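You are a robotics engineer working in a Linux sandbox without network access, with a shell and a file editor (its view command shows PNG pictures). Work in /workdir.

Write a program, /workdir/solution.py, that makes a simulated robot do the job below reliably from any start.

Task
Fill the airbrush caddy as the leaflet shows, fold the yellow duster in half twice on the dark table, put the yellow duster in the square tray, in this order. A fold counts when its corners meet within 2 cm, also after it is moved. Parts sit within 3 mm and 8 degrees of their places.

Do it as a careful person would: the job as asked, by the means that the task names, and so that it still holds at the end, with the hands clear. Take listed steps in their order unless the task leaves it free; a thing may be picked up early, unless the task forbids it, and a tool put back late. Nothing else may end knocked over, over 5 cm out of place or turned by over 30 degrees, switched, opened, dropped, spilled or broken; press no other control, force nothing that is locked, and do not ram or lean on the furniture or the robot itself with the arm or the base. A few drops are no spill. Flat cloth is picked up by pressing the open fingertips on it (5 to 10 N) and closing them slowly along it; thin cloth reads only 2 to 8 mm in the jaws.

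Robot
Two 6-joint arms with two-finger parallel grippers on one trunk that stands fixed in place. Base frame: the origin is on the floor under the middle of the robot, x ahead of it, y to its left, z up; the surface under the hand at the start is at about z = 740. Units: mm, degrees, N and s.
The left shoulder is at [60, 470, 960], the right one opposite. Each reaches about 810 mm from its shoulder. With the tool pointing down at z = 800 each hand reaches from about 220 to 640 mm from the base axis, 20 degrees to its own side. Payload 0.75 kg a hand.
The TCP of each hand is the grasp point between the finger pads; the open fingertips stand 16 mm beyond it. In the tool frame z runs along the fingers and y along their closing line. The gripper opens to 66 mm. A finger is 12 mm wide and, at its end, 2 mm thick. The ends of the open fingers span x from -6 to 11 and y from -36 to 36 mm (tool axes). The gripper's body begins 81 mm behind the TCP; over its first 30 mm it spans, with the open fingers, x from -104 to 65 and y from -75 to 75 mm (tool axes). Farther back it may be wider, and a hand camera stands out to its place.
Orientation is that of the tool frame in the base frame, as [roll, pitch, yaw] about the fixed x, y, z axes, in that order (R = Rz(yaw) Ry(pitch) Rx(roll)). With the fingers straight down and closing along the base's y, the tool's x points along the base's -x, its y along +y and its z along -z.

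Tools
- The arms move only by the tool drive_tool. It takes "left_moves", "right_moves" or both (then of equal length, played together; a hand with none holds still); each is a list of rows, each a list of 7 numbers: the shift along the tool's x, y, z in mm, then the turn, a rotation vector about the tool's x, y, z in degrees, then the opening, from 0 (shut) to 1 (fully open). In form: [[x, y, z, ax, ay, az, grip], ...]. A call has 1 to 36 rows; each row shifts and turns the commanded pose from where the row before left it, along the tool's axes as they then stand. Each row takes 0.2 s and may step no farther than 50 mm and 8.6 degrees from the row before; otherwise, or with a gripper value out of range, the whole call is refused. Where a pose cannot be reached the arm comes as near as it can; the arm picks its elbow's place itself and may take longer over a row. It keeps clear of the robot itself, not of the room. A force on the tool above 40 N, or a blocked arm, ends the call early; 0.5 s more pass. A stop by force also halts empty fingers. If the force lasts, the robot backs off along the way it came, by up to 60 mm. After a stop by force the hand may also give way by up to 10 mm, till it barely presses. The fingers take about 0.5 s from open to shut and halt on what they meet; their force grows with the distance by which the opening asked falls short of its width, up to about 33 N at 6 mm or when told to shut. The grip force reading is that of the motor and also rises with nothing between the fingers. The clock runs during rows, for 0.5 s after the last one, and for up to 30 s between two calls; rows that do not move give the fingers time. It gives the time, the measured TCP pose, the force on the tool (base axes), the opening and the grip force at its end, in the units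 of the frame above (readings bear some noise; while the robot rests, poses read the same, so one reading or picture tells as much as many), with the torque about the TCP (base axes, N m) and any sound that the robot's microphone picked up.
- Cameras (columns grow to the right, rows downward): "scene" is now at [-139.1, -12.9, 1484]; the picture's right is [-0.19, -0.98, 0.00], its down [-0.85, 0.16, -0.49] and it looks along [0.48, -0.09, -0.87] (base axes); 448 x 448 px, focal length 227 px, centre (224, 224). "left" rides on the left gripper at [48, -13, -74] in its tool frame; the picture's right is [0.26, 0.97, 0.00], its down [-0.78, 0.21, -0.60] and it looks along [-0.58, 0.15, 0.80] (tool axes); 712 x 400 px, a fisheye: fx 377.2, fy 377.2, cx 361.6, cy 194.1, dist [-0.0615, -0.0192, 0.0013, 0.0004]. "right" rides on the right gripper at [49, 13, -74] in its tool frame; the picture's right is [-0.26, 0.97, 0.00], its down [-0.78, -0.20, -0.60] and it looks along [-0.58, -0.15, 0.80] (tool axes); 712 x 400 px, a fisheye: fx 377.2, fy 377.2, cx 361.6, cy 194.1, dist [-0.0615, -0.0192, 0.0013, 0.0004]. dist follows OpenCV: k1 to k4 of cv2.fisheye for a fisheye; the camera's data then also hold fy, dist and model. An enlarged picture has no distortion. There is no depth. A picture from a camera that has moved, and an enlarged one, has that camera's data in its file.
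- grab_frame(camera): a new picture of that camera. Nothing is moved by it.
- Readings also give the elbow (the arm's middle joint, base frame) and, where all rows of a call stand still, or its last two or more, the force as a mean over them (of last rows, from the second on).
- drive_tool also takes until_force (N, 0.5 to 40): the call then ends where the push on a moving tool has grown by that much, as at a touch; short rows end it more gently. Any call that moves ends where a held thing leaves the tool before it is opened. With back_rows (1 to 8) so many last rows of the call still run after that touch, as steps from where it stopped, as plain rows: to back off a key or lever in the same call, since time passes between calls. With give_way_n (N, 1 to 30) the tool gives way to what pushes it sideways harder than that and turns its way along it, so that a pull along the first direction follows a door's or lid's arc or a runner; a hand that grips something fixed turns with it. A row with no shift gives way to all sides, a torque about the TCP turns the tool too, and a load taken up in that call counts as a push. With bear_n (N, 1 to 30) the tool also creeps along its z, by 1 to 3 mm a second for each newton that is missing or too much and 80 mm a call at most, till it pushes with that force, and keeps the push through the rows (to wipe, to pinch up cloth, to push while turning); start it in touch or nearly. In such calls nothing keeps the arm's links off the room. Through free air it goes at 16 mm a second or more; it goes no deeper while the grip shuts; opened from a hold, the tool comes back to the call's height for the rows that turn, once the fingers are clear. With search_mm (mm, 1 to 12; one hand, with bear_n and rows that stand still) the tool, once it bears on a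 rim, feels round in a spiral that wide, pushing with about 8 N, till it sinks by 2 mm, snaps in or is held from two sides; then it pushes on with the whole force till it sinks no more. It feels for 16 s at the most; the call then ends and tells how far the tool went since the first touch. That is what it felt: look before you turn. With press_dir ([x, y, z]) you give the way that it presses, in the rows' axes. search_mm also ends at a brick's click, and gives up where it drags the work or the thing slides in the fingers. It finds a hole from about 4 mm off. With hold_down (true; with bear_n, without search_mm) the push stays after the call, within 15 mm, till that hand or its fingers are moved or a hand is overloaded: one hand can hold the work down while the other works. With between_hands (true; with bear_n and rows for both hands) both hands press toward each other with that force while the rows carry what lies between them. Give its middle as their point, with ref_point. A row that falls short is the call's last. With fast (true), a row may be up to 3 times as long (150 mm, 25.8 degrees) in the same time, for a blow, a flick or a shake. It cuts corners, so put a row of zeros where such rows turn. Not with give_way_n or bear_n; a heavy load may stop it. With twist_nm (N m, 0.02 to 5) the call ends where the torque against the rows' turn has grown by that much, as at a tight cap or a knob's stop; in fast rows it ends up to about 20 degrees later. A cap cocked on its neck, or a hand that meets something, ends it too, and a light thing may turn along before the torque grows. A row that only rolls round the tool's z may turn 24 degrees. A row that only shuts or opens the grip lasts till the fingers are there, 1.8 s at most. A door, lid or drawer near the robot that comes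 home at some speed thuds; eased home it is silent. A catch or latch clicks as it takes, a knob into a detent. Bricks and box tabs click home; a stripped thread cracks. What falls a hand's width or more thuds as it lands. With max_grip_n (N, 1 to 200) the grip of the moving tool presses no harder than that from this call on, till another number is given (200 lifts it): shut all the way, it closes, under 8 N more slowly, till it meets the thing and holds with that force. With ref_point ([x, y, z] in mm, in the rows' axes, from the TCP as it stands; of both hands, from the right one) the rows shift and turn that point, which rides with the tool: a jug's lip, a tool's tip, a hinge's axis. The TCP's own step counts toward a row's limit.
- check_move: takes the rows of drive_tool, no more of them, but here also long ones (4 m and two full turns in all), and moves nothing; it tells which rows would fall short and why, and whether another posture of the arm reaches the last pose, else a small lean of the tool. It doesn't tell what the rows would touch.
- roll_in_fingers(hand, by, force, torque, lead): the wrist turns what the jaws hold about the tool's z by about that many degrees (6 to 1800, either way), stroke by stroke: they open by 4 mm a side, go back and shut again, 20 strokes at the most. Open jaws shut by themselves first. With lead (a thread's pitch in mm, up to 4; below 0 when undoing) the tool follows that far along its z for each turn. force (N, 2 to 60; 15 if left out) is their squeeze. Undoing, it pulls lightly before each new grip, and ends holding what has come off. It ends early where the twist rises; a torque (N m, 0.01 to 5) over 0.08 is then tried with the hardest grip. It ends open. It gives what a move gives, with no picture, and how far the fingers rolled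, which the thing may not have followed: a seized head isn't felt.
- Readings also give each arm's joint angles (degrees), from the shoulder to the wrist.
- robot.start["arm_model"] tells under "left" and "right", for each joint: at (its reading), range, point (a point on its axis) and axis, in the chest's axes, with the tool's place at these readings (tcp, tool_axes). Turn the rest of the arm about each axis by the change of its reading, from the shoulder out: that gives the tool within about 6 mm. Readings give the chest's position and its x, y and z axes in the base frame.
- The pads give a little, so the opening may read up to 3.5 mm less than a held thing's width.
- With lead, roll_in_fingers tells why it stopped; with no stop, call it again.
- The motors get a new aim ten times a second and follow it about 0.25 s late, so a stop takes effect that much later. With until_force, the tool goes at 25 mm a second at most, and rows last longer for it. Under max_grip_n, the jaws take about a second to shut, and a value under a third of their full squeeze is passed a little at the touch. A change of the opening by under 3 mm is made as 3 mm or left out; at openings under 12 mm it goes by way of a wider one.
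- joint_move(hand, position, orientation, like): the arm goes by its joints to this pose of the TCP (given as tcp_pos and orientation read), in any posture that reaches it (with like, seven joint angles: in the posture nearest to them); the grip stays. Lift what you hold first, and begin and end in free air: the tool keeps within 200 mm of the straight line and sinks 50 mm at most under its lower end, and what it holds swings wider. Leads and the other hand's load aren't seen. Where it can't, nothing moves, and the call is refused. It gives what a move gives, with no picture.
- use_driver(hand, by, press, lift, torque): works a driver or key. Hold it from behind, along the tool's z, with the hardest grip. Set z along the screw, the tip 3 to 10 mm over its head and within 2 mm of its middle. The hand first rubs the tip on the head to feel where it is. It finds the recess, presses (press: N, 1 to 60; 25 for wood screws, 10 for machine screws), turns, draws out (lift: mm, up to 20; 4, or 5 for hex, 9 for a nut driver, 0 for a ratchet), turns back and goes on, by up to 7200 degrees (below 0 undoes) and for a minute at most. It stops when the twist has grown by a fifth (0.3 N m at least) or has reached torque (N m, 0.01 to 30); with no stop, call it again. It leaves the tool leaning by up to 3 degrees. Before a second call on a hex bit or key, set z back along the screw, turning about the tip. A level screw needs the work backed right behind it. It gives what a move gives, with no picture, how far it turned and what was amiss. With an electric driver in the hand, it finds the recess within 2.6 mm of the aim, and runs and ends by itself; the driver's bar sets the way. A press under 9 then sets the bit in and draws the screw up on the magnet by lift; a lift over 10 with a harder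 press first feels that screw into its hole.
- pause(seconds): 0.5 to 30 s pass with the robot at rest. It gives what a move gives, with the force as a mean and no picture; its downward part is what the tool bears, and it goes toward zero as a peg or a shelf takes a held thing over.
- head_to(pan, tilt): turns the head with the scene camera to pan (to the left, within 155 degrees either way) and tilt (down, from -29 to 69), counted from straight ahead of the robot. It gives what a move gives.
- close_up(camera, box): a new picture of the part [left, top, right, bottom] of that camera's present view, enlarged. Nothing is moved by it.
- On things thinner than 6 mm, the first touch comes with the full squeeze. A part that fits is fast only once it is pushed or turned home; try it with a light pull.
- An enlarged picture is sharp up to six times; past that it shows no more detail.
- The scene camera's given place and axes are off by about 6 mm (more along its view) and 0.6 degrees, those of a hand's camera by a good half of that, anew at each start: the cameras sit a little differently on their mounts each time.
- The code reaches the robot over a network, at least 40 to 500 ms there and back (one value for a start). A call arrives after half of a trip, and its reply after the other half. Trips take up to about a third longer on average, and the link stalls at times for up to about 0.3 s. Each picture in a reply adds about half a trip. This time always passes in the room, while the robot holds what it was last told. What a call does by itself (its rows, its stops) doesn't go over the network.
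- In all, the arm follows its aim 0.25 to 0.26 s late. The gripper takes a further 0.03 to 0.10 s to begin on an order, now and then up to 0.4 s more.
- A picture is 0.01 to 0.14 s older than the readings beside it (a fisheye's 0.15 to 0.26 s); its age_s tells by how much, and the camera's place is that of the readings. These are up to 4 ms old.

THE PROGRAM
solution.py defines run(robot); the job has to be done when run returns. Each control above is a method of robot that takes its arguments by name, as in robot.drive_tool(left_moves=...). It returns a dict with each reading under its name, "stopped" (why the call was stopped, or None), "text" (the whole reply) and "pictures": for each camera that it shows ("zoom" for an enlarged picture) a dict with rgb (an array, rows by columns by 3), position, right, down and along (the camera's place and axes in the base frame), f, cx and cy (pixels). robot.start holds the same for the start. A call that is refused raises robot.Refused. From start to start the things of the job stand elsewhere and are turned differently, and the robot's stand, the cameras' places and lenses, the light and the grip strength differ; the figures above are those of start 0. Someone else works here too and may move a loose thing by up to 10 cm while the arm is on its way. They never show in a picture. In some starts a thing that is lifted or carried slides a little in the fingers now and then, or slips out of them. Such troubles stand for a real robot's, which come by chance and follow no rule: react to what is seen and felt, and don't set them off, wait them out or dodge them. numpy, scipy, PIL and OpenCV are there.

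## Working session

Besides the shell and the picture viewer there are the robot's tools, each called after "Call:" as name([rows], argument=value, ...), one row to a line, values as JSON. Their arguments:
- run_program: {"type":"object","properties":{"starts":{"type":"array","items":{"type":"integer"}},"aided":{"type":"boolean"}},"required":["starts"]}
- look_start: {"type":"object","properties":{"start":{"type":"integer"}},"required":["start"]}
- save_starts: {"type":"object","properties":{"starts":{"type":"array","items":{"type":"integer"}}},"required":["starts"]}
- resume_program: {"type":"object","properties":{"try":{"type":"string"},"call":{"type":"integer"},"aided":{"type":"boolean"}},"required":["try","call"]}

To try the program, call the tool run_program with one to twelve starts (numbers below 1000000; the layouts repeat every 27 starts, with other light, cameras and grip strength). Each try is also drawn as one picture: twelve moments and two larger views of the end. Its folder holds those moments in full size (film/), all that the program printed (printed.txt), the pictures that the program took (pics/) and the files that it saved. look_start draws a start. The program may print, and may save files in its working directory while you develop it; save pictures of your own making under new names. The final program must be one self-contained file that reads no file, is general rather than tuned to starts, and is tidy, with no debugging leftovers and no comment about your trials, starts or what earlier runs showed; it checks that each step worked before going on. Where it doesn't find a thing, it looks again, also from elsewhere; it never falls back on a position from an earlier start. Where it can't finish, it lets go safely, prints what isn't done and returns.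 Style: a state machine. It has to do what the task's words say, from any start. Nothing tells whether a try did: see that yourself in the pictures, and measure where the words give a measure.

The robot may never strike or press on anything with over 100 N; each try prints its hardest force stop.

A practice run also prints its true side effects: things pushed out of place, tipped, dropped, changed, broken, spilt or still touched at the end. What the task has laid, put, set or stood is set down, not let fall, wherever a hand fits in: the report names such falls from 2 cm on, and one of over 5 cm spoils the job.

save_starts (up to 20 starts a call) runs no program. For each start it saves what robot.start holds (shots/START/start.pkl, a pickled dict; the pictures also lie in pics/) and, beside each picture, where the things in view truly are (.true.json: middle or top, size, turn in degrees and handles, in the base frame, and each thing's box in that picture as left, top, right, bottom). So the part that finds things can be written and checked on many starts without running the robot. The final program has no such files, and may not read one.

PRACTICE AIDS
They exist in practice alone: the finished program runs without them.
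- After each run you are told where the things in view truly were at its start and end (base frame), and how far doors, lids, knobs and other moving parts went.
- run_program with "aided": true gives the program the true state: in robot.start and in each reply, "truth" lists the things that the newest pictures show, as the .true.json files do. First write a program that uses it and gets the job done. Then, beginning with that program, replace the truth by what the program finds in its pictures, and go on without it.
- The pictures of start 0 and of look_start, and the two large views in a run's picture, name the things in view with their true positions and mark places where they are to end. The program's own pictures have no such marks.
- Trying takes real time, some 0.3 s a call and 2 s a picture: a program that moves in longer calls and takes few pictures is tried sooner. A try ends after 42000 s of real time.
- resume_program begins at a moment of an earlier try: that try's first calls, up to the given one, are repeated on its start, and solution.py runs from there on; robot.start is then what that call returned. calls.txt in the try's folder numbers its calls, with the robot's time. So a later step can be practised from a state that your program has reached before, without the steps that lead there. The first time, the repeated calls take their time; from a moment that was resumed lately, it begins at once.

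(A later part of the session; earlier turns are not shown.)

```bash
cd /workdir && cat src/30_vision.py dev/lib.py dev/kin.py dev/base.py dev/mos.py dev/prof.py
```

```text
# ------------------------------------------------------------------ vision

def camera_pose(picture):
    axes = np.array([picture['right'], picture['down'], picture['along']]).T
    return pose(Rotation.from_matrix(axes).as_matrix(), picture['position'])


def tones(rgb):
    """Lightness and two colour differences, all on a log scale."""
    r, g, b = cv2.split(np.log(rgb.astype(np.float32) + 20))
    return cv2.merge([(r + g + b) / 3, r - g, g - b])


def sample(image, uv):
    grid = (uv.reshape(-1, uv.shape[-2] if uv.ndim > 1 else 1, 2) - 0.5).astype(np.float32)
    values = cv2.remap(image, grid, None, cv2.INTER_LINEAR, borderMode=cv2.BORDER_REPLICATE)
    return values.reshape(uv.shape[:-1] + image.shape[2:])


class View:
    """An undistorted picture with the pose of its camera."""
    DIRECTIONS = 8
    EDGE_WEIGHTS = np.float32([1, 1.3, 1.3])

    def __init__(self, rgb, f, centre, T, hand=None):
        self.rgb, self.f, self.centre, self.T, self.hand = rgb, f, np.array(centre, float), T, hand
        self.size = np.array(rgb.shape[1::-1])
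        self.sharp = tones(cv2.GaussianBlur(rgb.astype(np.float32), (0, 0), 0.8)) * self.EDGE_WEIGHTS
        self.balance = np.zeros(3, np.float32)

    @property
    def eye(self):
        return self.T[:3, 3]

    def project(self, points):
        local = carry(inverse(self.T), points)
        return local[..., :2] / np.maximum(local[..., 2:], 1) * self.f + self.centre

    def ray(self, uv):
        flat = (np.asarray(uv) - self.centre) / self.f
        return np.concatenate([flat, np.ones(flat.shape[:-1] + (1,))], -1) @ self.T[:3, :3].T

    def on_plane(self, uv, height):
        ray = self.ray(uv)
        return self.eye + ray * (height - self.eye[2]) / np.minimum(ray[..., 2:], -1e-6)

    def scale(self, point):
        """Pixels per mm at a point."""
        return self.f / max((point - self.eye) @ self.T[:3, 2], 20)

    def covers(self, uv, margin=3):
        return ((uv > margin) & (uv < self.size - margin)).all(-1)

    def from_above(self, low, high, height, step):
        """The picture laid flat: rows run along x, columns along y."""
        x, y = np.meshgrid(np.arange(low[0], high[0], step), np.arange(low[1], high[1], step), indexing='ij')
        uv = self.project(np.dstack([x, y, np.full(x.shape, height)]))
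        return sample(self.rgb, uv), self.covers(uv)

    def visible(self, points, things):
        """Which points are in the picture and not behind one of the things."""
        clear = self.covers(self.project(points))
        ray, far = unit(self.eye - points), norm(self.eye - points)
        for thing in list(things) + ([self.hand] if self.hand else []):
            slack = 1.2 if thing is self.hand else -0.12
            nearest = ((thing.middle - points) * ray).sum(1)
            miss = norm(points + ray * nearest[:, None] - thing.middle)
            half = np.sqrt(np.maximum(thing.shape.reach ** 2 - miss ** 2, 0))
            first, last = np.maximum(nearest - half, 0.7), np.minimum(nearest + half, far - 8)
            check = np.flatnonzero(clear & (last > first))
            if len(check):
                steps = first[check, None] + (last - first)[check, None] * np.linspace(0, 1, 40) ** 1.5
                way = points[check, None] + steps[..., None] * ray[check, None]
                clear[check] = thing.distance(way).min(1) > slack
        return clear

    def outline(self, thing, others=(), step=None):
        """Visible edge points of a thing and their tangents, in its own frame."""
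        step = step or max(1.5, 4 / self.scale(thing.middle))
        points, tangents = thing.shape.edges(carry(inverse(thing.T), self.eye), step)
        seen = self.visible(carry(thing.T, points), [thing, *others])
        return points[seen], tangents[seen]

    def trace(self, T, points, tangents):
        """Where edge points fall in the picture, and their normals there."""
        uv = self.project(carry(T, points))
        along = unit(self.project(carry(T, points + 0.05 * tangents)) - uv)
        return uv, along[:, ::-1] * (1, -1)

    def nearest_edges(self, uv, normals, reach):
        """Offset and strength of the best edge across each point."""
        offsets = np.arange(-reach - 1, reach + 1.1, 0.5)
        across = uv[:, None] + offsets[None, :, None] * normals[:, None]
        sideways = normals[:, None, ::-1] * (1.5, -1.5)
        profile = sum(sample(self.sharp, across + k * sideways) for k in (-1, 0, 1)) / 3
        slope, offsets = norm(profile[:, 2:] - profile[:, :-2]), offsets[1:-1]
        middle = slope[:, 1:-1]
        peak = (middle >= slope[:, :-2]) & (middle >= slope[:, 2:])
        merit = peak * np.sqrt(middle) * np.exp(-0.5 * (offsets[1:-1] / reach) ** 2)
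        best, rows = merit.argmax(1) + 1, np.arange(len(uv))
        before, at, after = (slope[rows, best + k] for k in (-1, 0, 1))
        between = np.clip((before - after) / np.minimum(before - 2 * at + after, -1e-9), -1, 1)
        return offsets[best] + 0.25 * between, at * (merit.max(1) > 0)


class Patch:
    """A window of a view at about one pixel per mm, for sliding templates over it."""

    def __init__(self, view, uv, half, scale):
        self.view, self.shrink = view, max(1.0, scale / 1.5)
        cells = int(half / self.shrink) + 2
        self.corner = np.asarray(uv, float) - cells * self.shrink
        grid = np.dstack(np.meshgrid(*[np.arange(2 * cells + 1)] * 2)) * self.shrink + self.corner
        rgb = view.rgb if self.shrink < 1.3 else cv2.GaussianBlur(view.rgb, (0, 0), 0.4 * self.shrink)
        rgb = cv2.morphologyEx(sample(rgb, grid), cv2.MORPH_OPEN, np.ones((3, 3), np.uint8), anchor=(1, 1))
        smooth = tones(cv2.GaussianBlur(rgb.astype(np.float32), (0, 0), 0.7))
        self.tones, self.inside = smooth - view.balance, view.covers(grid, 0)
        gx, gy = (cv2.Sobel(smooth * View.EDGE_WEIGHTS, cv2.CV_32F, *order) / 8 for order in ((1, 0), (0, 1)))
        turns = np.arange(View.DIRECTIONS) * np.pi / View.DIRECTIONS
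        slopes = np.array([norm(gx * np.float32(np.cos(a)) + gy * np.float32(np.sin(a))) for a in turns])
        slopes = np.maximum(slopes - 1.3 * np.roll(slopes, View.DIRECTIONS // 2, 0) - 0.003, 0)
        self.edges = slopes / (slopes + 0.012) * self.inside
        self.likeness = {}

    def colour(self, material):
        if material not in self.likeness:
            self.likeness[material] = likeness(self.tones, material) * self.inside
        return self.likeness[material]

    def slide(self, maps, uv, reach):
        """Mean of each map at its point, for every shift within reach."""
        cells = int(reach / self.shrink)
        total = np.zeros((2 * cells + 1,) * 2, np.float32)
        last = len(self.tones) - 2 * cells - 1
        for image, (u, v) in zip(maps, np.rint((uv - self.corner) / self.shrink).astype(int) - cells):
            if 0 <= u <= last and 0 <= v <= last:
                total += image[v:v + 2 * cells + 1, u:u + 2 * cells + 1]
        return total / max(len(uv), 1)

    def edge_score(self, uv, normals, reach):
        bins = np.rint(np.arctan2(normals[:, 1], normals[:, 0]) / np.pi * View.DIRECTIONS).astype(int)
        return self.slide([self.edges[b % View.DIRECTIONS] for b in bins], uv, reach)

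    def colour_score(self, uv, materials, reach):
        return self.slide([self.colour(m) for m in materials], uv, reach)

    def best_shift(self, score):
        v, u = np.unravel_index(score.argmax(), score.shape)
        return (np.array([u, v]) - len(score) // 2) * self.shrink, float(score[v, u])


def picture_jacobian(view, T, points):
    """How the pixels of a thing's points move with a twist of its pose: N x 2 x 6."""
    world = carry(T, points)
    local = carry(inverse(view.T), world)
    axes = view.T[:3, :3].T
    rows = (axes[None, :2] - local[:, :2, None] / local[:, 2:, None] * axes[2]) * (view.f / local[:, 2, None, None])
    return np.concatenate([rows, np.cross((world - T[:3, 3])[:, None], rows) * RAD], -1)


def follow_shift(view, T, points, shift, doubt):
    """The likeliest pose that moves these points by a shift in the picture."""
    goal = view.project(carry(T, points)).mean(0) + shift
    for _ in range(2):
        J = picture_jacobian(view, T, points).mean(0)
        miss = goal - view.project(carry(T, points)).mean(0)
        T = twisted(T, doubt @ J.T @ np.linalg.solve(J @ doubt @ J.T + 0.01 * np.eye(2), miss))
    return T


class Fit:
    """A fitted pose, what the pictures told about it, and the share of its edges that were found."""

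    def __init__(self, T, information, pull, found, count):
        self.T, self.information, self.pull, self.found, self.count = T, information, pull, found, count


def fit(thing, views, doubt, others=(), start=None, reaches=(5, 3.5, 2.5, 2, 1.5)):
    """Move a thing onto the edges in the views. Its own pose, with covariance `doubt`, is the prior."""
    T = thing.T if start is None else start
    prior = np.linalg.inv(doubt + 1e-6 * np.eye(6))
    outlines = []
    for step, reach in enumerate(reaches):
        if step in (0, len(reaches) - 2):
            outlines = [(view, *view.outline(thing.at(T), others)) for view in views]
            outlines = [entry for entry in outlines if len(entry[1])]
        if not outlines:
            return Fit(T, np.zeros((6, 6)), np.zeros(6), 0.0, 0)
        rows = []
        for view, points, tangents in outlines:
            uv, normals = view.trace(T, points, tangents)
            rows.append(((normals[:, :, None] * picture_jacobian(view, T, points)).sum(1),
                         *view.nearest_edges(uv, normals, reach)))
        J, offsets, strength = joined(rows)
        trust = strength ** 2 / (strength ** 2 + 0.03 ** 2)
        astray, change = twist_between(T, thing.T), np.zeros(6)
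        for _ in range(4):
            weights = trust / (1 + ((offsets - J @ change) / (0.3 * reach)) ** 2) / (0.5 * reach) ** 2
            information, pull = J.T @ (J * weights[:, None]), J.T @ (weights * offsets)
            change = np.linalg.solve(information + prior, pull + prior @ astray)
        T = twisted(T, change)
    found = np.mean((abs(offsets - J @ change) < 1) * np.clip(strength / 0.03, 0, 1))
    return Fit(T, information, pull - information @ change, float(found), len(offsets))


def align(thing, view, doubt, reach, others=(), rolls=(0,)):
    """Slide a thing's outline over the picture by up to `reach` mm, then fit it."""
    best = (-1, thing.T)
    for roll in rolls:
        T = twisted(thing.T, np.r_[0, 0, 0, unit(thing.middle - view.eye) * roll])
        points, tangents = view.outline(thing.at(T), others)
        if len(points) < 12:
            continue
        uv, normals = view.trace(T, points, tangents)
        scale = view.scale(carry(T, points.mean(0)))
        low, high = uv.min(0), uv.max(0)
        patch = Patch(view, (low + high) / 2, (high - low).max() / 2 + reach * scale + 4, scale)
        score = cv2.GaussianBlur(patch.edge_score(uv, normals, reach * scale), (0, 0), 0.7)
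        shift, merit = patch.best_shift(score)
        if merit > best[0]:
            best = (merit, follow_shift(view, T, points, shift, doubt))
    return fit(thing, [view], doubt, others, start=best[1], reaches=(7, 5, 3.5, 2.5, 2, 1.5))
import glob,os,sys,pickle,json
os.environ.setdefault('OPENBLAS_NUM_THREADS','1')
exec(compile(''.join(open(f).read() for f in sorted(glob.glob('/workdir/src/*.py'))),'/workdir/dev/_all.py','exec'))
np.set_printoptions(linewidth=200,suppress=True,precision=2)
def draw(view,things,others=(),k=1,box=None):
    im=cv2.resize((255*(view.rgb[:,:,::-1]/255)**.75).astype('u1'),None,fx=k,fy=k,interpolation=cv2.INTER_CUBIC)
    for t in things:
        p,tg=view.outline(t,[o for o in list(things)+list(others) if o is not t])
        for u,v in view.project(carry(t.T,p))*k-.5: cv2.circle(im,(int(u*16),int(v*16)),14,(255,0,255),-1,cv2.LINE_AA,4)
    if box is not None:
        b=(np.array(box)*k).astype(int); im=im[max(b[1],0):b[3],max(b[0],0):b[2]]
    return im
def sheet(ims,cols,size,path='/workdir/dev/a.png'):
    ims=[cv2.resize(i,size,interpolation=cv2.INTER_AREA) for i in ims]; ims+=[ims[0]*0]*(-len(ims)%cols)
    cv2.imwrite(path,np.vstack([np.hstack(ims[i:i+cols]) for i in range(0,len(ims),cols)]))
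def truth(s):
    th={}
    for c in ['scene','left','right']:
        for t in json.load(open(f'/workdir/shots/{s%27}/pics/000_{c}.true.json'))['things']: th[t['name']]=t
    return th
import numpy as np
from scipy.spatial.transform import Rotation as Rot
def rx(a): c,s=np.cos(a),np.sin(a); return np.array([[1,0,0],[0,c,-s],[0,s,c]])
def ry(a): c,s=np.cos(a),np.sin(a); return np.array([[c,0,s],[0,1,0],[-s,0,c]])
def rz(a): c,s=np.cos(a),np.sin(a); return np.array([[c,-s,0],[s,c,0],[0,0,1]])
UP=np.array([59.55,0,300]); FORE=300.; HAND=199.74
def fk(h,q):
    s=1 if h=='left' else -1
    q=np.radians(q); S=np.array([60,470.*s,960])
    R=rz(-s*q[0])@ry(q[1]); E=S+R@UP
    R=R@ry(q[2]); W=E+R[:,2]*FORE
    R=R@rz(-s*q[3])@ry(q[4])@rz(-s*q[5])
    return W+R[:,2]*HAND,R
def ik(h,p,R):
    s=1 if h=='left' else -1
    d=p-R[:,2]*HAND-np.array([60,470.*s,960])
    az=np.arctan2(d[1],d[0]); r=np.hypot(d[0],d[1]); L=np.linalg.norm(d); U=np.linalg.norm(UP); o=np.arctan2(59.55,300)
    c=(L*L-U*U-FORE**2)/(2*U*FORE)
    if abs(c)>1: return None
    e=np.arccos(c); q2=np.arctan2(r,d[2])-np.arctan2(FORE*np.sin(e),U+FORE*c)-o; q3=e+o
    M=(rz(az)@ry(q2+q3)).T@R
    a=np.arctan2(M[1,2],M[0,2]); b=np.arccos(np.clip(M[2,2],-1,1)); g=np.arctan2(M[2,1],-M[2,0])
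    return np.degrees([-s*az,q2,q3,-s*a,b,-s*g])
def axes(h,q):
    s=1 if h=='left' else -1
    q=np.radians(q); S=np.array([60,470.*s,960]); A=[np.array([0,0,-s])];P=[S,S]
    R=rz(-s*q[0]); A.append(R[:,1]); R=R@ry(q[1]); E=S+R@UP; A.append(R[:,1]);P.append(E)
    R=R@ry(q[2]); W=E+R[:,2]*FORE; A.append(-s*R[:,2]); R=R@rz(-s*q[3]); A.append(R[:,1]); R=R@ry(q[4]); A.append(-s*R[:,2]); P+=[W,W,W]
    return np.array(A),np.array(P),W+R[:,2]*HAND
def jac(h,q):
    A,P,T=axes(h,q); return np.vstack([np.cross(A,T-P).T,A.T])
import numpy as np, cv2, pickle, time, os, sys
from scipy.spatial.transform import Rotation as Rot
def R_of(o): return Rot.from_euler('xyz',o,degrees=True).as_matrix()
def down(yaw=0,pitch=0,roll=0):
    # pitch>0: fingers lean forward (away from camera side)
    return Rot.from_euler('z',yaw,degrees=True).as_matrix()@Rot.from_euler('y',-pitch,degrees=True).as_matrix()@Rot.from_euler('x',roll,degrees=True).as_matrix()@np.diag([-1.,1,-1])
class Rec:
    def __init__(s,robot):
        s.robot=robot; s.log=[]; s.last=robot.start; s.grip={'left':1,'right':1}
    def call(s,name,tag=None,**k):
        t=time.time(); r=getattr(s.robot,name)(**k)
        if 'left_tcp_pos' in r: s.last=r
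        e={a:b for a,b in s.last.items() if a not in('pictures','text','truth')}
        e.update(name=name,tag=tag,args=k,pictures=r.get('pictures'),text=r['text'],truth=r.get('truth'),wall=time.time()-t)
        s.log.append(e); return r
    def pose(s,h): return np.array(s.last[h+'_tcp_pos']),R_of(s.last[h+'_orientation'])
    def rows(s,h,p,R,g=None,step=25,astep=6,hold=0):
        p0,R0=s.pose(h)
        if g is not None: s.grip[h]=g
        rv=Rot.from_matrix(R0.T@R).as_rotvec(degrees=True)
        n=int(max(1,np.ceil(np.linalg.norm(p-p0)/step),np.ceil(np.linalg.norm(rv)/astep)))
        out=[]
        for i in range(n):
            Ri=R0@Rot.from_rotvec(rv*i/n,degrees=True).as_matrix()
            out.append([*map(float,Ri.T@(p-p0)/n),*map(float,rv/n),s.grip[h]])
        return out+[[0,0,0,0,0,0,s.grip[h]]]*hold
    def go(s,h,p,R,g=None,step=25,astep=6,hold=0,tag=None,**k):
        return s.call('drive_tool',tag=tag,**{h+'_moves':s.rows(h,np.array(p,float),R,g,step,astep,hold)},**k)
    def zoom(s,view,P,w,tag=None):
        p=view; d=np.array(P)-p['position']; z=d@p['along']
        u,v=p['cx']+p['f']*(d@p['right'])/z, p['cy']+p['f']*(d@p['down'])/z
        u=np.clip(u,w,448-w);v=np.clip(v,w,448-w)
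        return s.call('close_up',tag=tag,camera='scene',box=[int(u-w),int(v-w),int(u-w)+2*w,int(v-w)+2*w])
    def save(s,n='log.pkl'): pickle.dump(s.log,open(n,'wb'))
def eul(R): return [float(x) for x in Rot.from_matrix(R).as_euler('xyz',degrees=True)]
class Rec2(Rec):
    def __init__(s,robot):
        super().__init__(robot); s.cmd={}
    def jm(s,h,p,R):
        s.call('joint_move',hand=h,position=[float(x) for x in p],orientation=eul(R)); s.cmd[h]=(np.array(p,float),R); s.log[-1]['cmd']=dict(s.cmd)
    def pose(s,h): return s.cmd[h]
    def go(s,h,p,R,*a,**k):
        r=super().go(h,p,R,*a,**k); s.cmd[h]=(np.array(p,float),R); s.log[-1]['cmd']=dict(s.cmd); return r
    def survey(c):
        for h,s in(('left',1),('right',-1)): c.jm(h,[330,s*540,1050],down())
        c.call('head_to',pan=12,tilt=51)
        v=c.call('grab_frame',camera='scene')['pictures']['scene']
        w=int(round(448*v['f']/1200))
        for j in range(2):
            for i in range(3):
                x=224-3*w//2+i*w; y=224-w+j*w
                c.call('close_up',camera='scene',box=[x,y,x+w,y+w])
        th={}
        for e in c.log:
            t=e.get('truth') or []
            for x in (t['things'] if isinstance(t,dict) else t): th[x['name']]=x
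        c.view=v
        return th
    def hzoom(c,h,P,half,tag=None):
        cam=c.robot.start['pictures'][h]; R0=R_of(c.robot.start[h+'_orientation']); p0=np.array(c.robot.start[h+'_tcp_pos'])
        M=R0.T@np.array([cam['right'],cam['down'],cam['along']]).T; t=R0.T@(cam['position']-p0)
        p,R=Rec.pose(c,h); d=M.T@(R.T@(np.array(P)-p)-t)
        th=np.arctan2(np.hypot(d[0],d[1]),d[2]); thd=th*(1+np.polyval([*cam['dist'][::-1],0],th*th))
        uv=np.array([cam['cx'],cam['cy']])+cam['f']*thd*d[:2]/np.hypot(d[0],d[1])
        u=np.clip(uv[0],half,712-half); v=np.clip(uv[1],half,400-half)
        return c.call('close_up',tag=tag,camera=h,box=[int(u-half),int(v-half),int(u+half),int(v+half)])
import pickle,numpy as np,cv2,sys
def mosaic(path):
    L=pickle.load(open(path,'rb'))
    Z=[e['pictures']['zoom'] for e in L if e['name']=='close_up'][:6]
    im=np.vstack([np.hstack([z['rgb'] for z in Z[:3]]),np.hstack([z['rgb'] for z in Z[3:]])])
    p=dict(Z[0]); p['rgb']=im
    th={}
    for e in L:
        t=e.get('truth') or []
        for x in (t['things'] if isinstance(t,dict) else t): th[x['name']]=x
    return p,th,Z
if __name__=='__main__':
    out=[]
    for a in sys.argv[1:]:
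        p,th,Z=mosaic(a); print([(z['f'],z['cx'],z['cy']) for z in Z],len(th))
        out.append(p['rgb'][100:800,:,::-1])
    cv2.imwrite('dev/a.png',np.vstack(out))
from lib import *
from scipy.optimize import least_squares
V=pickle.load(open('/workdir/dev/partviews.pkl','rb'))
ims=[]
for n in ['green paint bottle','red paint bottle','blue paint bottle','cleaner bottle','large colour cup','small colour cup','moisture trap','brass hose coupler','nozzle pot','needle oil bottle','airbrush']:
    p,C,R,t=V[n]; v=View(p['rgb'],p['f'],(p['cx'],p['cy']),pose(R,C))
    if n=='airbrush': th=Thing(n,AIRBRUSH,pose(turn(Z*90),np.array(t['centre'])+[12.5,0,0.4]))
    else: th=Thing(n,KIT[n][0],pose(None,[*t['centre'][:2],t['foot_top_z'][0]]))
    D=spread([8,8,2],[.3,.3,1])
    f=align(th,v,D,12); print(n,twist_between(th.T,f.T),round(f.found,2),f.count)
    c=v.project(th.at(f.T).middle); w=v.scale(th.middle)*th.shape.reach*.95
    ims.append(draw(v,[th.at(f.T)],k=2,box=[*(c-w),*(c+w)]))
p,C,R=V['pnp'][12]; v=View(p['rgb'],p['f'],(p['cx'],p['cy']),pose(R,C)); ims.append(draw(v,[Thing('c',CADDY,pose(None,(552,340,750)))]))
sheet(ims,4,(480,480))
```

View /workdir/dev/a.png

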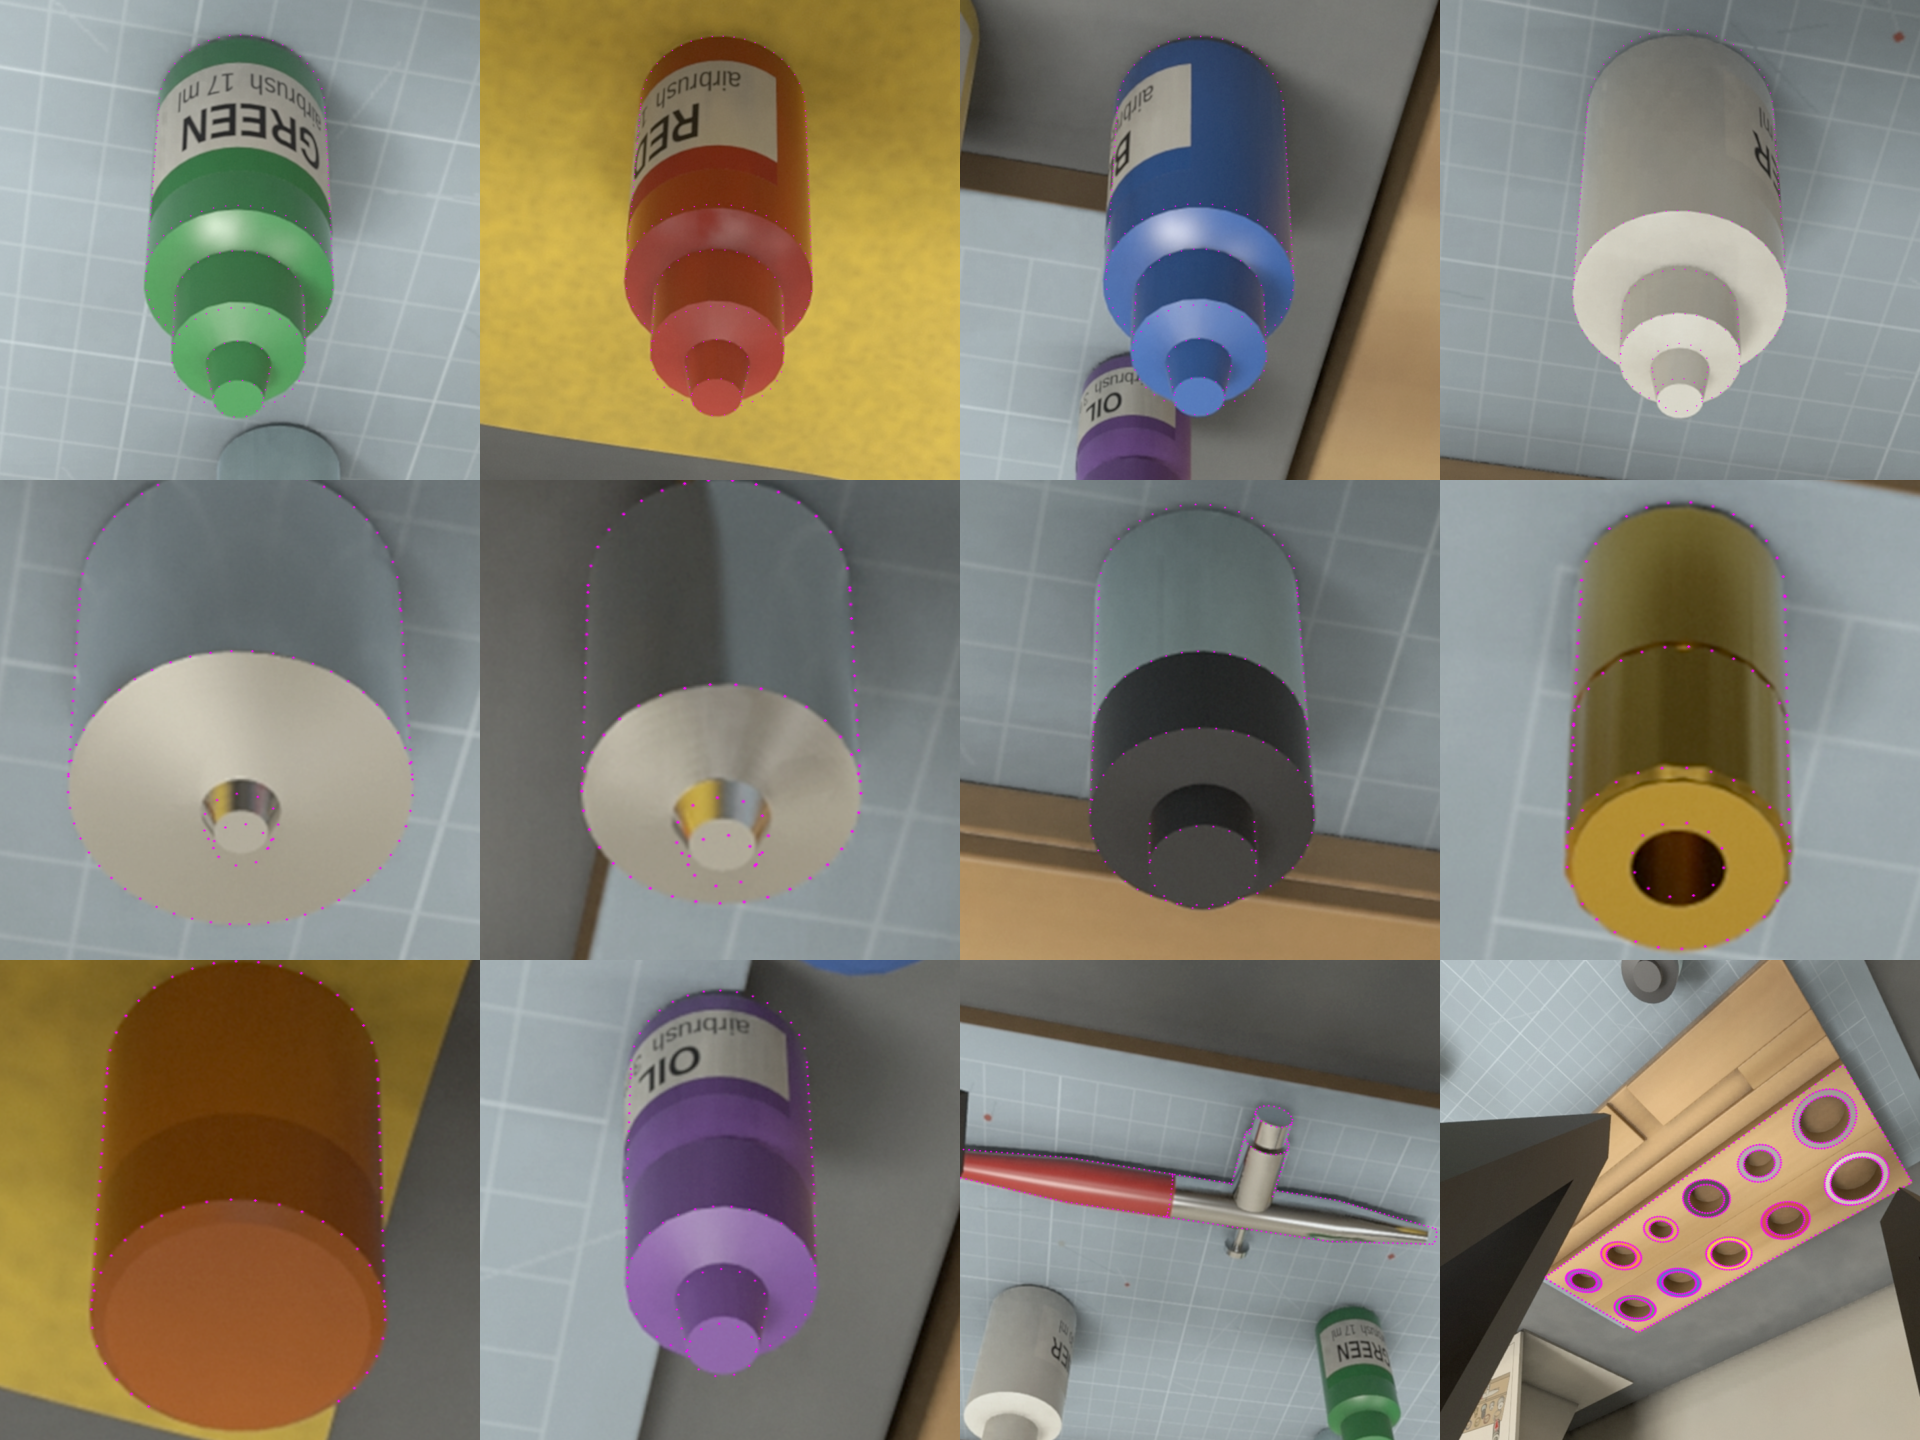

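```bash
cd /workdir && cat dev/e3.py dev/an4.py dev/an5.py dev/ba.py && cat shots/0/pics/000_scene.true.json | head -c 2500
```

```text
def ok(h,p,R):
    q=ik(h,np.array(p,float),R)
    return q is not None and q[1]<66 and q[2]>20 and 15<q[4]<120 and abs(q[5])<165 and abs(q[3])<100
def run(robot):
    c=Rec2(robot); th=c.survey(); rng=np.random.default_rng(int(robot.start['left_tcp_pos'][0]*10))
    b=np.array(th['airbrush project board']['centre']); cad=b+[115,0,26]
    h='left'
    n=0
    while n<14:
        yaw=rng.uniform(-75,35); R=down(yaw,rng.uniform(-10,45),rng.uniform(-10,10))
        cam=R@np.array([-0.35,0.1,0.93]); p=cad+[0,rng.uniform(-50,50),0]-cam*rng.uniform(110,190)
        if p[2]<880 or not ok(h,p,R): continue
        if n==0: c.go(h,p+[0,0,60],R,step=40,astep=8)
        n+=1
        c.go(h,p,R,step=40,astep=8,hold=1); c.hzoom(h,cad,170,tag='pnp')
        for k in range(3):
            p=p+rng.normal(size=3)*[2,4,8][k]; R=Rot.from_rotvec(rng.normal(size=3)*k,degrees=True).as_matrix()@R
            if not ok(h,p,R): break
            c.go(h,p,R,hold=1)
            if k==2: c.hzoom(h,cad,170,tag='pnp')
    c.call('pause',seconds=2)
    for n,t in th.items():
        if 'tilt' not in t or 'board' in n or 'tray' in n or 'caddy' in n: continue
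        P=np.array(t['centre'],float)
        for pitch,yaw in[(10,0),(10,-40),(10,40),(25,-50),(0,0),(40,-55)]:
            R=down(yaw,pitch); p=P-R@np.array([-0.35,0.1,0.93])*150
            p[2]=max(p[2],870)
            if ok(h,p,R):
                c.go(h,p,R,step=40,astep=8,hold=1); c.hzoom(h,P,160 if n=='airbrush' else 70,tag=n); break
    c.save()
import pickle,sys;sys.path.insert(0,'dev')
from kin import *; from base import R_of; import cv2
L=pickle.load(open('/workdir/runs/007_start25/log.pkl','rb'))
E=[e for e in L if e['tag']]
def rect(e,ax,off,tip,z0,z1,w0,w1,k):
    p=e['pictures']['zoom']; pt,R=np.array(e['left_tcp_pos']),R_of(e['left_orientation'])
    W,Z=np.meshgrid(np.arange(w0,w1,1/k),np.arange(z0,z1,1/k),indexing='ij')
    P=np.zeros(W.shape+(3,)); P[...,ax]=W; P[...,1-ax]=off; P[...,2]=Z
    def pr(P):
        d=P@R.T+pt-p['position']; w=d@p['along']; return p['cx']+p['f']*(d@p['right'])/w,p['cy']+p['f']*(d@p['down'])/w
    u,v=pr(P)
    im=cv2.remap(p['rgb'][:,:,::-1].copy(),(u-.5).astype('f4'),(v-.5).astype('f4'),cv2.INTER_CUBIC); im=(255*(im/255)**.6).astype('u1')
    for z in range(-(-z0//10)*10,z1,10):
        x=int((z-z0)*k); im[:,x]=(255,80,0) if z%50==0 else im[:,x]*.8
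        if z%20==0: cv2.putText(im,str(z),(x,12),0,.4,(0,0,200))
    for w in range(-(-w0//10)*10,w1,10):
        y=int((w-w0)*k); im[y]=(255,80,0) if w%50==0 else im[y]*.8
        if w%20==0: cv2.putText(im,str(w),(0,y),0,.4,(0,0,200))
    return im
a=rect(E[0],0,40,0,-110,30,-60,70,6); b=rect(E[2],1,10,0,-110,30,-80,50,6); c=rect(E[4],1,10,0,-110,30,-45,45,6)
d=rect(E[1],0,0,0,-200,10,-120,15,4)
cv2.imwrite('dev/a.png',np.vstack([np.hstack([a,b]),np.hstack([d,c])]))
import pickle,numpy as np,cv2
V=pickle.load(open('dev/partviews.pkl','rb'))
def grid(p,C,R,O,a,b,a0,a1,b0,b1,k,st=5):
    B,A=np.meshgrid(np.arange(b1,b0,-1/k),np.arange(a0,a1,1/k),indexing='ij')
    d=(O+A[...,None]*a+B[...,None]*b-C)@R
    im=cv2.remap(p['rgb'][:,:,::-1].copy(),(p['cx']+p['f']*d[...,0]/d[...,2]-.5).astype('f4'),(p['cy']+p['f']*d[...,1]/d[...,2]-.5).astype('f4'),cv2.INTER_CUBIC); im=(255*(im/255)**.7).astype('u1')
    for z in range(-(-a0//st)*st,a1,st):
        x=int((z-a0)*k); im[:,x]=im[:,x]*(.7 if z%10==0 else .88)
        if z%10==0: cv2.putText(im,str(z),(x,12),0,.4,(255,255,255))
    for w in range(b0//st*st+st,b1,st):
        y=int((b1-w)*k); im[y]=im[y]*(.7 if w%10==0 else .88)
        if w%10==0: cv2.putText(im,str(w),(0,y),0,.4,(255,255,255))
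    return im
if __name__=='__main__':
  ims=[]
  for n in ['green paint bottle','cleaner bottle','large colour cup','small colour cup','moisture trap','brass hose coupler','nozzle pot','needle oil bottle']:
    p,C,R,t=V[n]; O=np.array([*t['centre'][:2],t['foot_top_z'][0]]); d=O-C; a=np.cross(d,[0,0,1]); a/=np.linalg.norm(a)
    print(n,t['size'],np.round(np.hypot(*d[:2])),np.round(-d[2]))
    ims.append(grid(p,C,R,O,a,np.array([0,0,1]),-20,20,-30,85,6))
  p,C,R,t=V['airbrush']; b=grid(p,C,R,np.array(t['centre']),np.array([0,-1,0]),np.array([1,0,0]),-96,96,-25,25,10)
  cv2.imwrite('dev/a.png',np.vstack([np.hstack(ims),b]))
import sys;sys.path.insert(0,'dev')
from mos import *; from kin import *; from base import R_of
from scipy.optimize import least_squares
from scipy.ndimage import map_coordinates
np.set_printoptions(linewidth=200,suppress=True,precision=2)
L=pickle.load(open('runs/006_start18/log.pkl','rb'))
E=[e for e in L if e['tag']=='pnp']
O=np.array([552,340,771.])
rings=np.array([[49.2,94.1,15.6],[49.2,43,12.6],[49.2,-3.8,12.6],[49.2,-50.9,12.6],[49.2,-98,12.6],[4.2,98.2,13.6],[4.2,55.2,9.1],[4.2,15.3,11.1],[4.2,-23.8,7.6],[4.2,-61.6,10.1],[4.2,-101.8,9.1]])
rings=np.c_[rings,rings[:,2]+3.5]
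def proj(p,x,P):
    R=Rot.from_rotvec(x[3:],degrees=True).as_matrix()@np.array([p['right'],p['down'],p['along']]).T
    d=(P-p['position']-x[:3])@R
    return d[...,:2]/d[...,2:]*p['f']+[p['cx'],p['cy']]
A=np.linspace(0,2*np.pi,48,endpoint=False); U=np.c_[np.cos(A),np.sin(A),0*A]
def pts(r):
    c=O+np.c_[r[:,:2],0*r[:,0]]
    return (c[:,None,None]+r[:,2:,None,None]*U).reshape(-1,3)
T=np.tile(np.c_[-U[:,1],U[:,0],0*A],(22,1))
def feat(rgb):
    l=np.log(cv2.GaussianBlur(rgb.astype('f4'),(0,0),1)+25)
    return np.dstack([l.mean(2),1.5*(l[...,0]-l[...,1]),1.5*(l[...,1]-l[...,2])])
def search(F,uv,n,r,dark):
    s=np.arange(-r-1,r+1.01,.5); q=uv[:,None]+s[None,:,None]*n[:,None]-.5
    v=cv2.remap(F,q[...,0].astype('f4'),q[...,1].astype('f4'),cv2.INTER_LINEAR,borderMode=cv2.BORDER_REPLICATE)
    g=np.linalg.norm(v[:,2:]-v[:,:-2],axis=2); s=s[1:-1]
    k=np.argmax((g*np.exp(-.5*(s/r)**2))[:,1:-1],1)+1; i=np.arange(len(k))
    a,b,c=g[i,k-1],g[i,k],g[i,k+1]; off=s[k]+.25*np.clip((a-c)/(a-2*b+c-1e-9),-1,1)
    ok=(b>.03)&(b>=a)&(b>=c)&(uv.min(1)>5)&(uv.max(1)<705)
    ok&=~dark[np.clip(uv[:,1],0,711).astype(int),np.clip(uv[:,0],0,711).astype(int)]
    return uv+off[:,None]*n,ok
X=[];OBS=[]
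for e in E:
    p=e['pictures']['zoom']; F=feat(p['rgb']); e['F']=F
    dark=cv2.dilate(cv2.morphologyEx((p['rgb'].max(2)<48).astype('u1'),cv2.MORPH_OPEN,np.ones((25,25))),np.ones((9,9)))>0; e['dark']=dark
    gx,gy=cv2.Sobel(F,5,1,0)/8,cv2.Sobel(F,5,0,1)/8; G=np.minimum(np.sqrt((gx**2+gy**2).sum(2)),.05); G=cv2.GaussianBlur(G,(0,0),2)
    best=(-1,)
    for roll in(-4,-2,0,2,4):
      for dz in(-12,-4,4,12):
        x=np.r_[0,0,dz,p['along']*roll]; uv=proj(p,x,pts(rings)).astype(int); m=(uv.min(1)>0)&(uv.max(1)<712)
        t=np.zeros((712,712),'f4'); t[uv[m,1],uv[m,0]]=1
        s=cv2.matchTemplate(np.pad(G,70),t,cv2.TM_CCORR)/len(uv); j,i=np.unravel_index(s.argmax(),s.shape)
        if s.max()>best[0]: best=(s.max(),x,np.array([i,j])-70)
    x=best[1]; P=pts(rings); tg=proj(p,x,P)+best[2]; m=(tg.min(1)>0)&(tg.max(1)<712)
    x=least_squares(lambda x:np.r_[(proj(p,x,P)-tg)[m].ravel()/30,x/[5,5,5,3,3,3]],x).x
    for r in(10,6,6,4,3,3,2):
        uv=proj(p,x,P); t=proj(p,x,P+.01*T)-uv; n=t[:,::-1]*[1,-1]/np.linalg.norm(t,axis=1)[:,None]
        q,ok=search(F,uv,n,r,dark)
        res=least_squares(lambda x:((proj(p,x,P)-q)*n).sum(1)[ok],x,loss='cauchy',f_scale=r/4); x=res.x
    X.append(x); print(x,ok.sum(),np.median(abs(res.fun)).round(2))
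X=np.array(X)
for it in range(4):
    OBS=[]
    for e,x in zip(E,X):
        p=e['pictures']['zoom'];P=pts(rings)
        uv=proj(p,x,P); t=proj(p,x,P+.01*T)-uv; n=t[:,::-1]*[1,-1]/np.linalg.norm(t,axis=1)[:,None]
        OBS.append((p,n,*search(e['F'],uv,n,2.5,e['dark'])))
    def f(r):
        P=pts(r.reshape(-1,4)); return np.concatenate([((proj(p,x,P)-q)*n).sum(1)[ok] for (p,n,q,ok),x in zip(OBS,X)])
    rings=least_squares(f,rings.ravel(),loss='cauchy',f_scale=.5).x.reshape(-1,4); P=pts(rings)
    for i,(p,n,q,ok) in enumerate(OBS): X[i]=least_squares(lambda x:((proj(p,x,P)-q)*n).sum(1)[ok],X[i],loss='cauchy',f_scale=.5).x
print(rings,np.median(abs(f(rings.ravel()))))
pickle.dump((rings,X),open('dev/ba.pkl','wb'))
{"time_s": 0.0, "things": [{"name": "airbrush", "centre": [317.0, 130.0, 756.0], "size": [150.0, 38.0, 13.0], "yaw": -90.0, "tilt": 0, "foot_top_z": [750.0, 763.0], "box": [140, 219, 181, 232]}, {"name": "red paint bottle", "centre": [449.0, 233.0, 781.0], "size": [24.0, 24.0, 62.0], "yaw": 158.0, "tilt": 0, "foot_top_z": [750.0, 812.0], "box": [126, 192, 137, 204]}, {"name": "yellow paint bottle", "centre": [312.0, -1.0, 781.0], "size": [24.0, 24.0, 62.0], "yaw": 14.0, "tilt": 0, "foot_top_z": [750.0, 812.0], "box": [192, 212, 200, 225]}, {"name": "blue paint bottle", "centre": [399.0, -141.0, 772.0], "size": [24.0, 24.0, 62.0], "yaw": 3.0, "tilt": 0, "foot_top_z": [741.0, 803.0], "box": [226, 189, 232, 202]}, {"name": "green paint bottle", "centre": [458.0, 307.0, 771.0], "size": [24.0, 24.0, 62.0], "yaw": -106.0, "tilt": 0, "foot_top_z": [740.0, 802.0], "box": [107, 194, 118, 207]}, {"name": "cleaner bottle", "centre": [391.0, 164.0, 784.0], "size": [30.0, 30.0, 68.0], "yaw": -75.0, "tilt": 0, "foot_top_z": [750.0, 818.0], "box": [144, 200, 155, 215]},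 {"name": "large colour cup", "centre": [366.0, 322.0, 753.0], "size": [26.0, 26.0, 30.0], "yaw": -6.0, "tilt": 90, "foot_top_z": [735.0, 771.0], "box": [104, 219, 114, 227]}, {"name": "small colour cup", "centre": [342.0, 232.0, 763.0], "size": [17.0, 17.0, 27.0], "yaw": 159.0, "tilt": 0, "foot_top_z": [750.0, 777.0], "box": [129, 220, 136, 227]}, {"name": "moisture trap", "centre": [533.0, -3.0, 772.0], "size": [21.0, 21.0, 45.0], "yaw": -95.0, "tilt": 0, "foot_top_z": [750.0, 795.0], "box": [187, 169, 193, 179]}, {"name": "brass hose coupler", "centre": [263.0, 286.0, 755.0], "size": [14.0, 14.0, 30.0], "yaw": -59.0, "tilt": 0, "foot_top_z": [740.0, 770.0], "box": [113, 243, 121, 250]}, {"name": "nozzle pot", "centre": [499.0, -94.0, 755.0], "size": [19.0, 19.0, 28.0], "yaw": 35.0, "tilt": 0, "foot_top_z": [741.0, 769.0], "box": [211, 176, 216, 184]}, {"name": "needle oil bottle", "centre": [383.0, 215.0, 771.0], "size": [17.0, 17.0, 42.0], "yaw": 180.0, "tilt": 0, "foot_top_z": [750.0, 792.0], "box": [133, 208, 140, 217]}, {"name": "yellow duster", "centre": [422.0, -174.0, 741.0], "corners": [[296.0, -43.0, 741.0], [292.0, -303.0, 741.0], [555.0, -310.0, 741.0], [559.0, -50.0, 741.0]], "top_z": 742.0, "own_corners": [[555.0, -310.0, 741.0], [559.0, -50.0, 741.0], [296.0, -43.0, 741.0], [292.0, -303.0, 741.0]], "lies_open": 1.0, "box": [201, 165, 275, 225]}, {"name": "dark table", "top": [500.0, -150.0
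```

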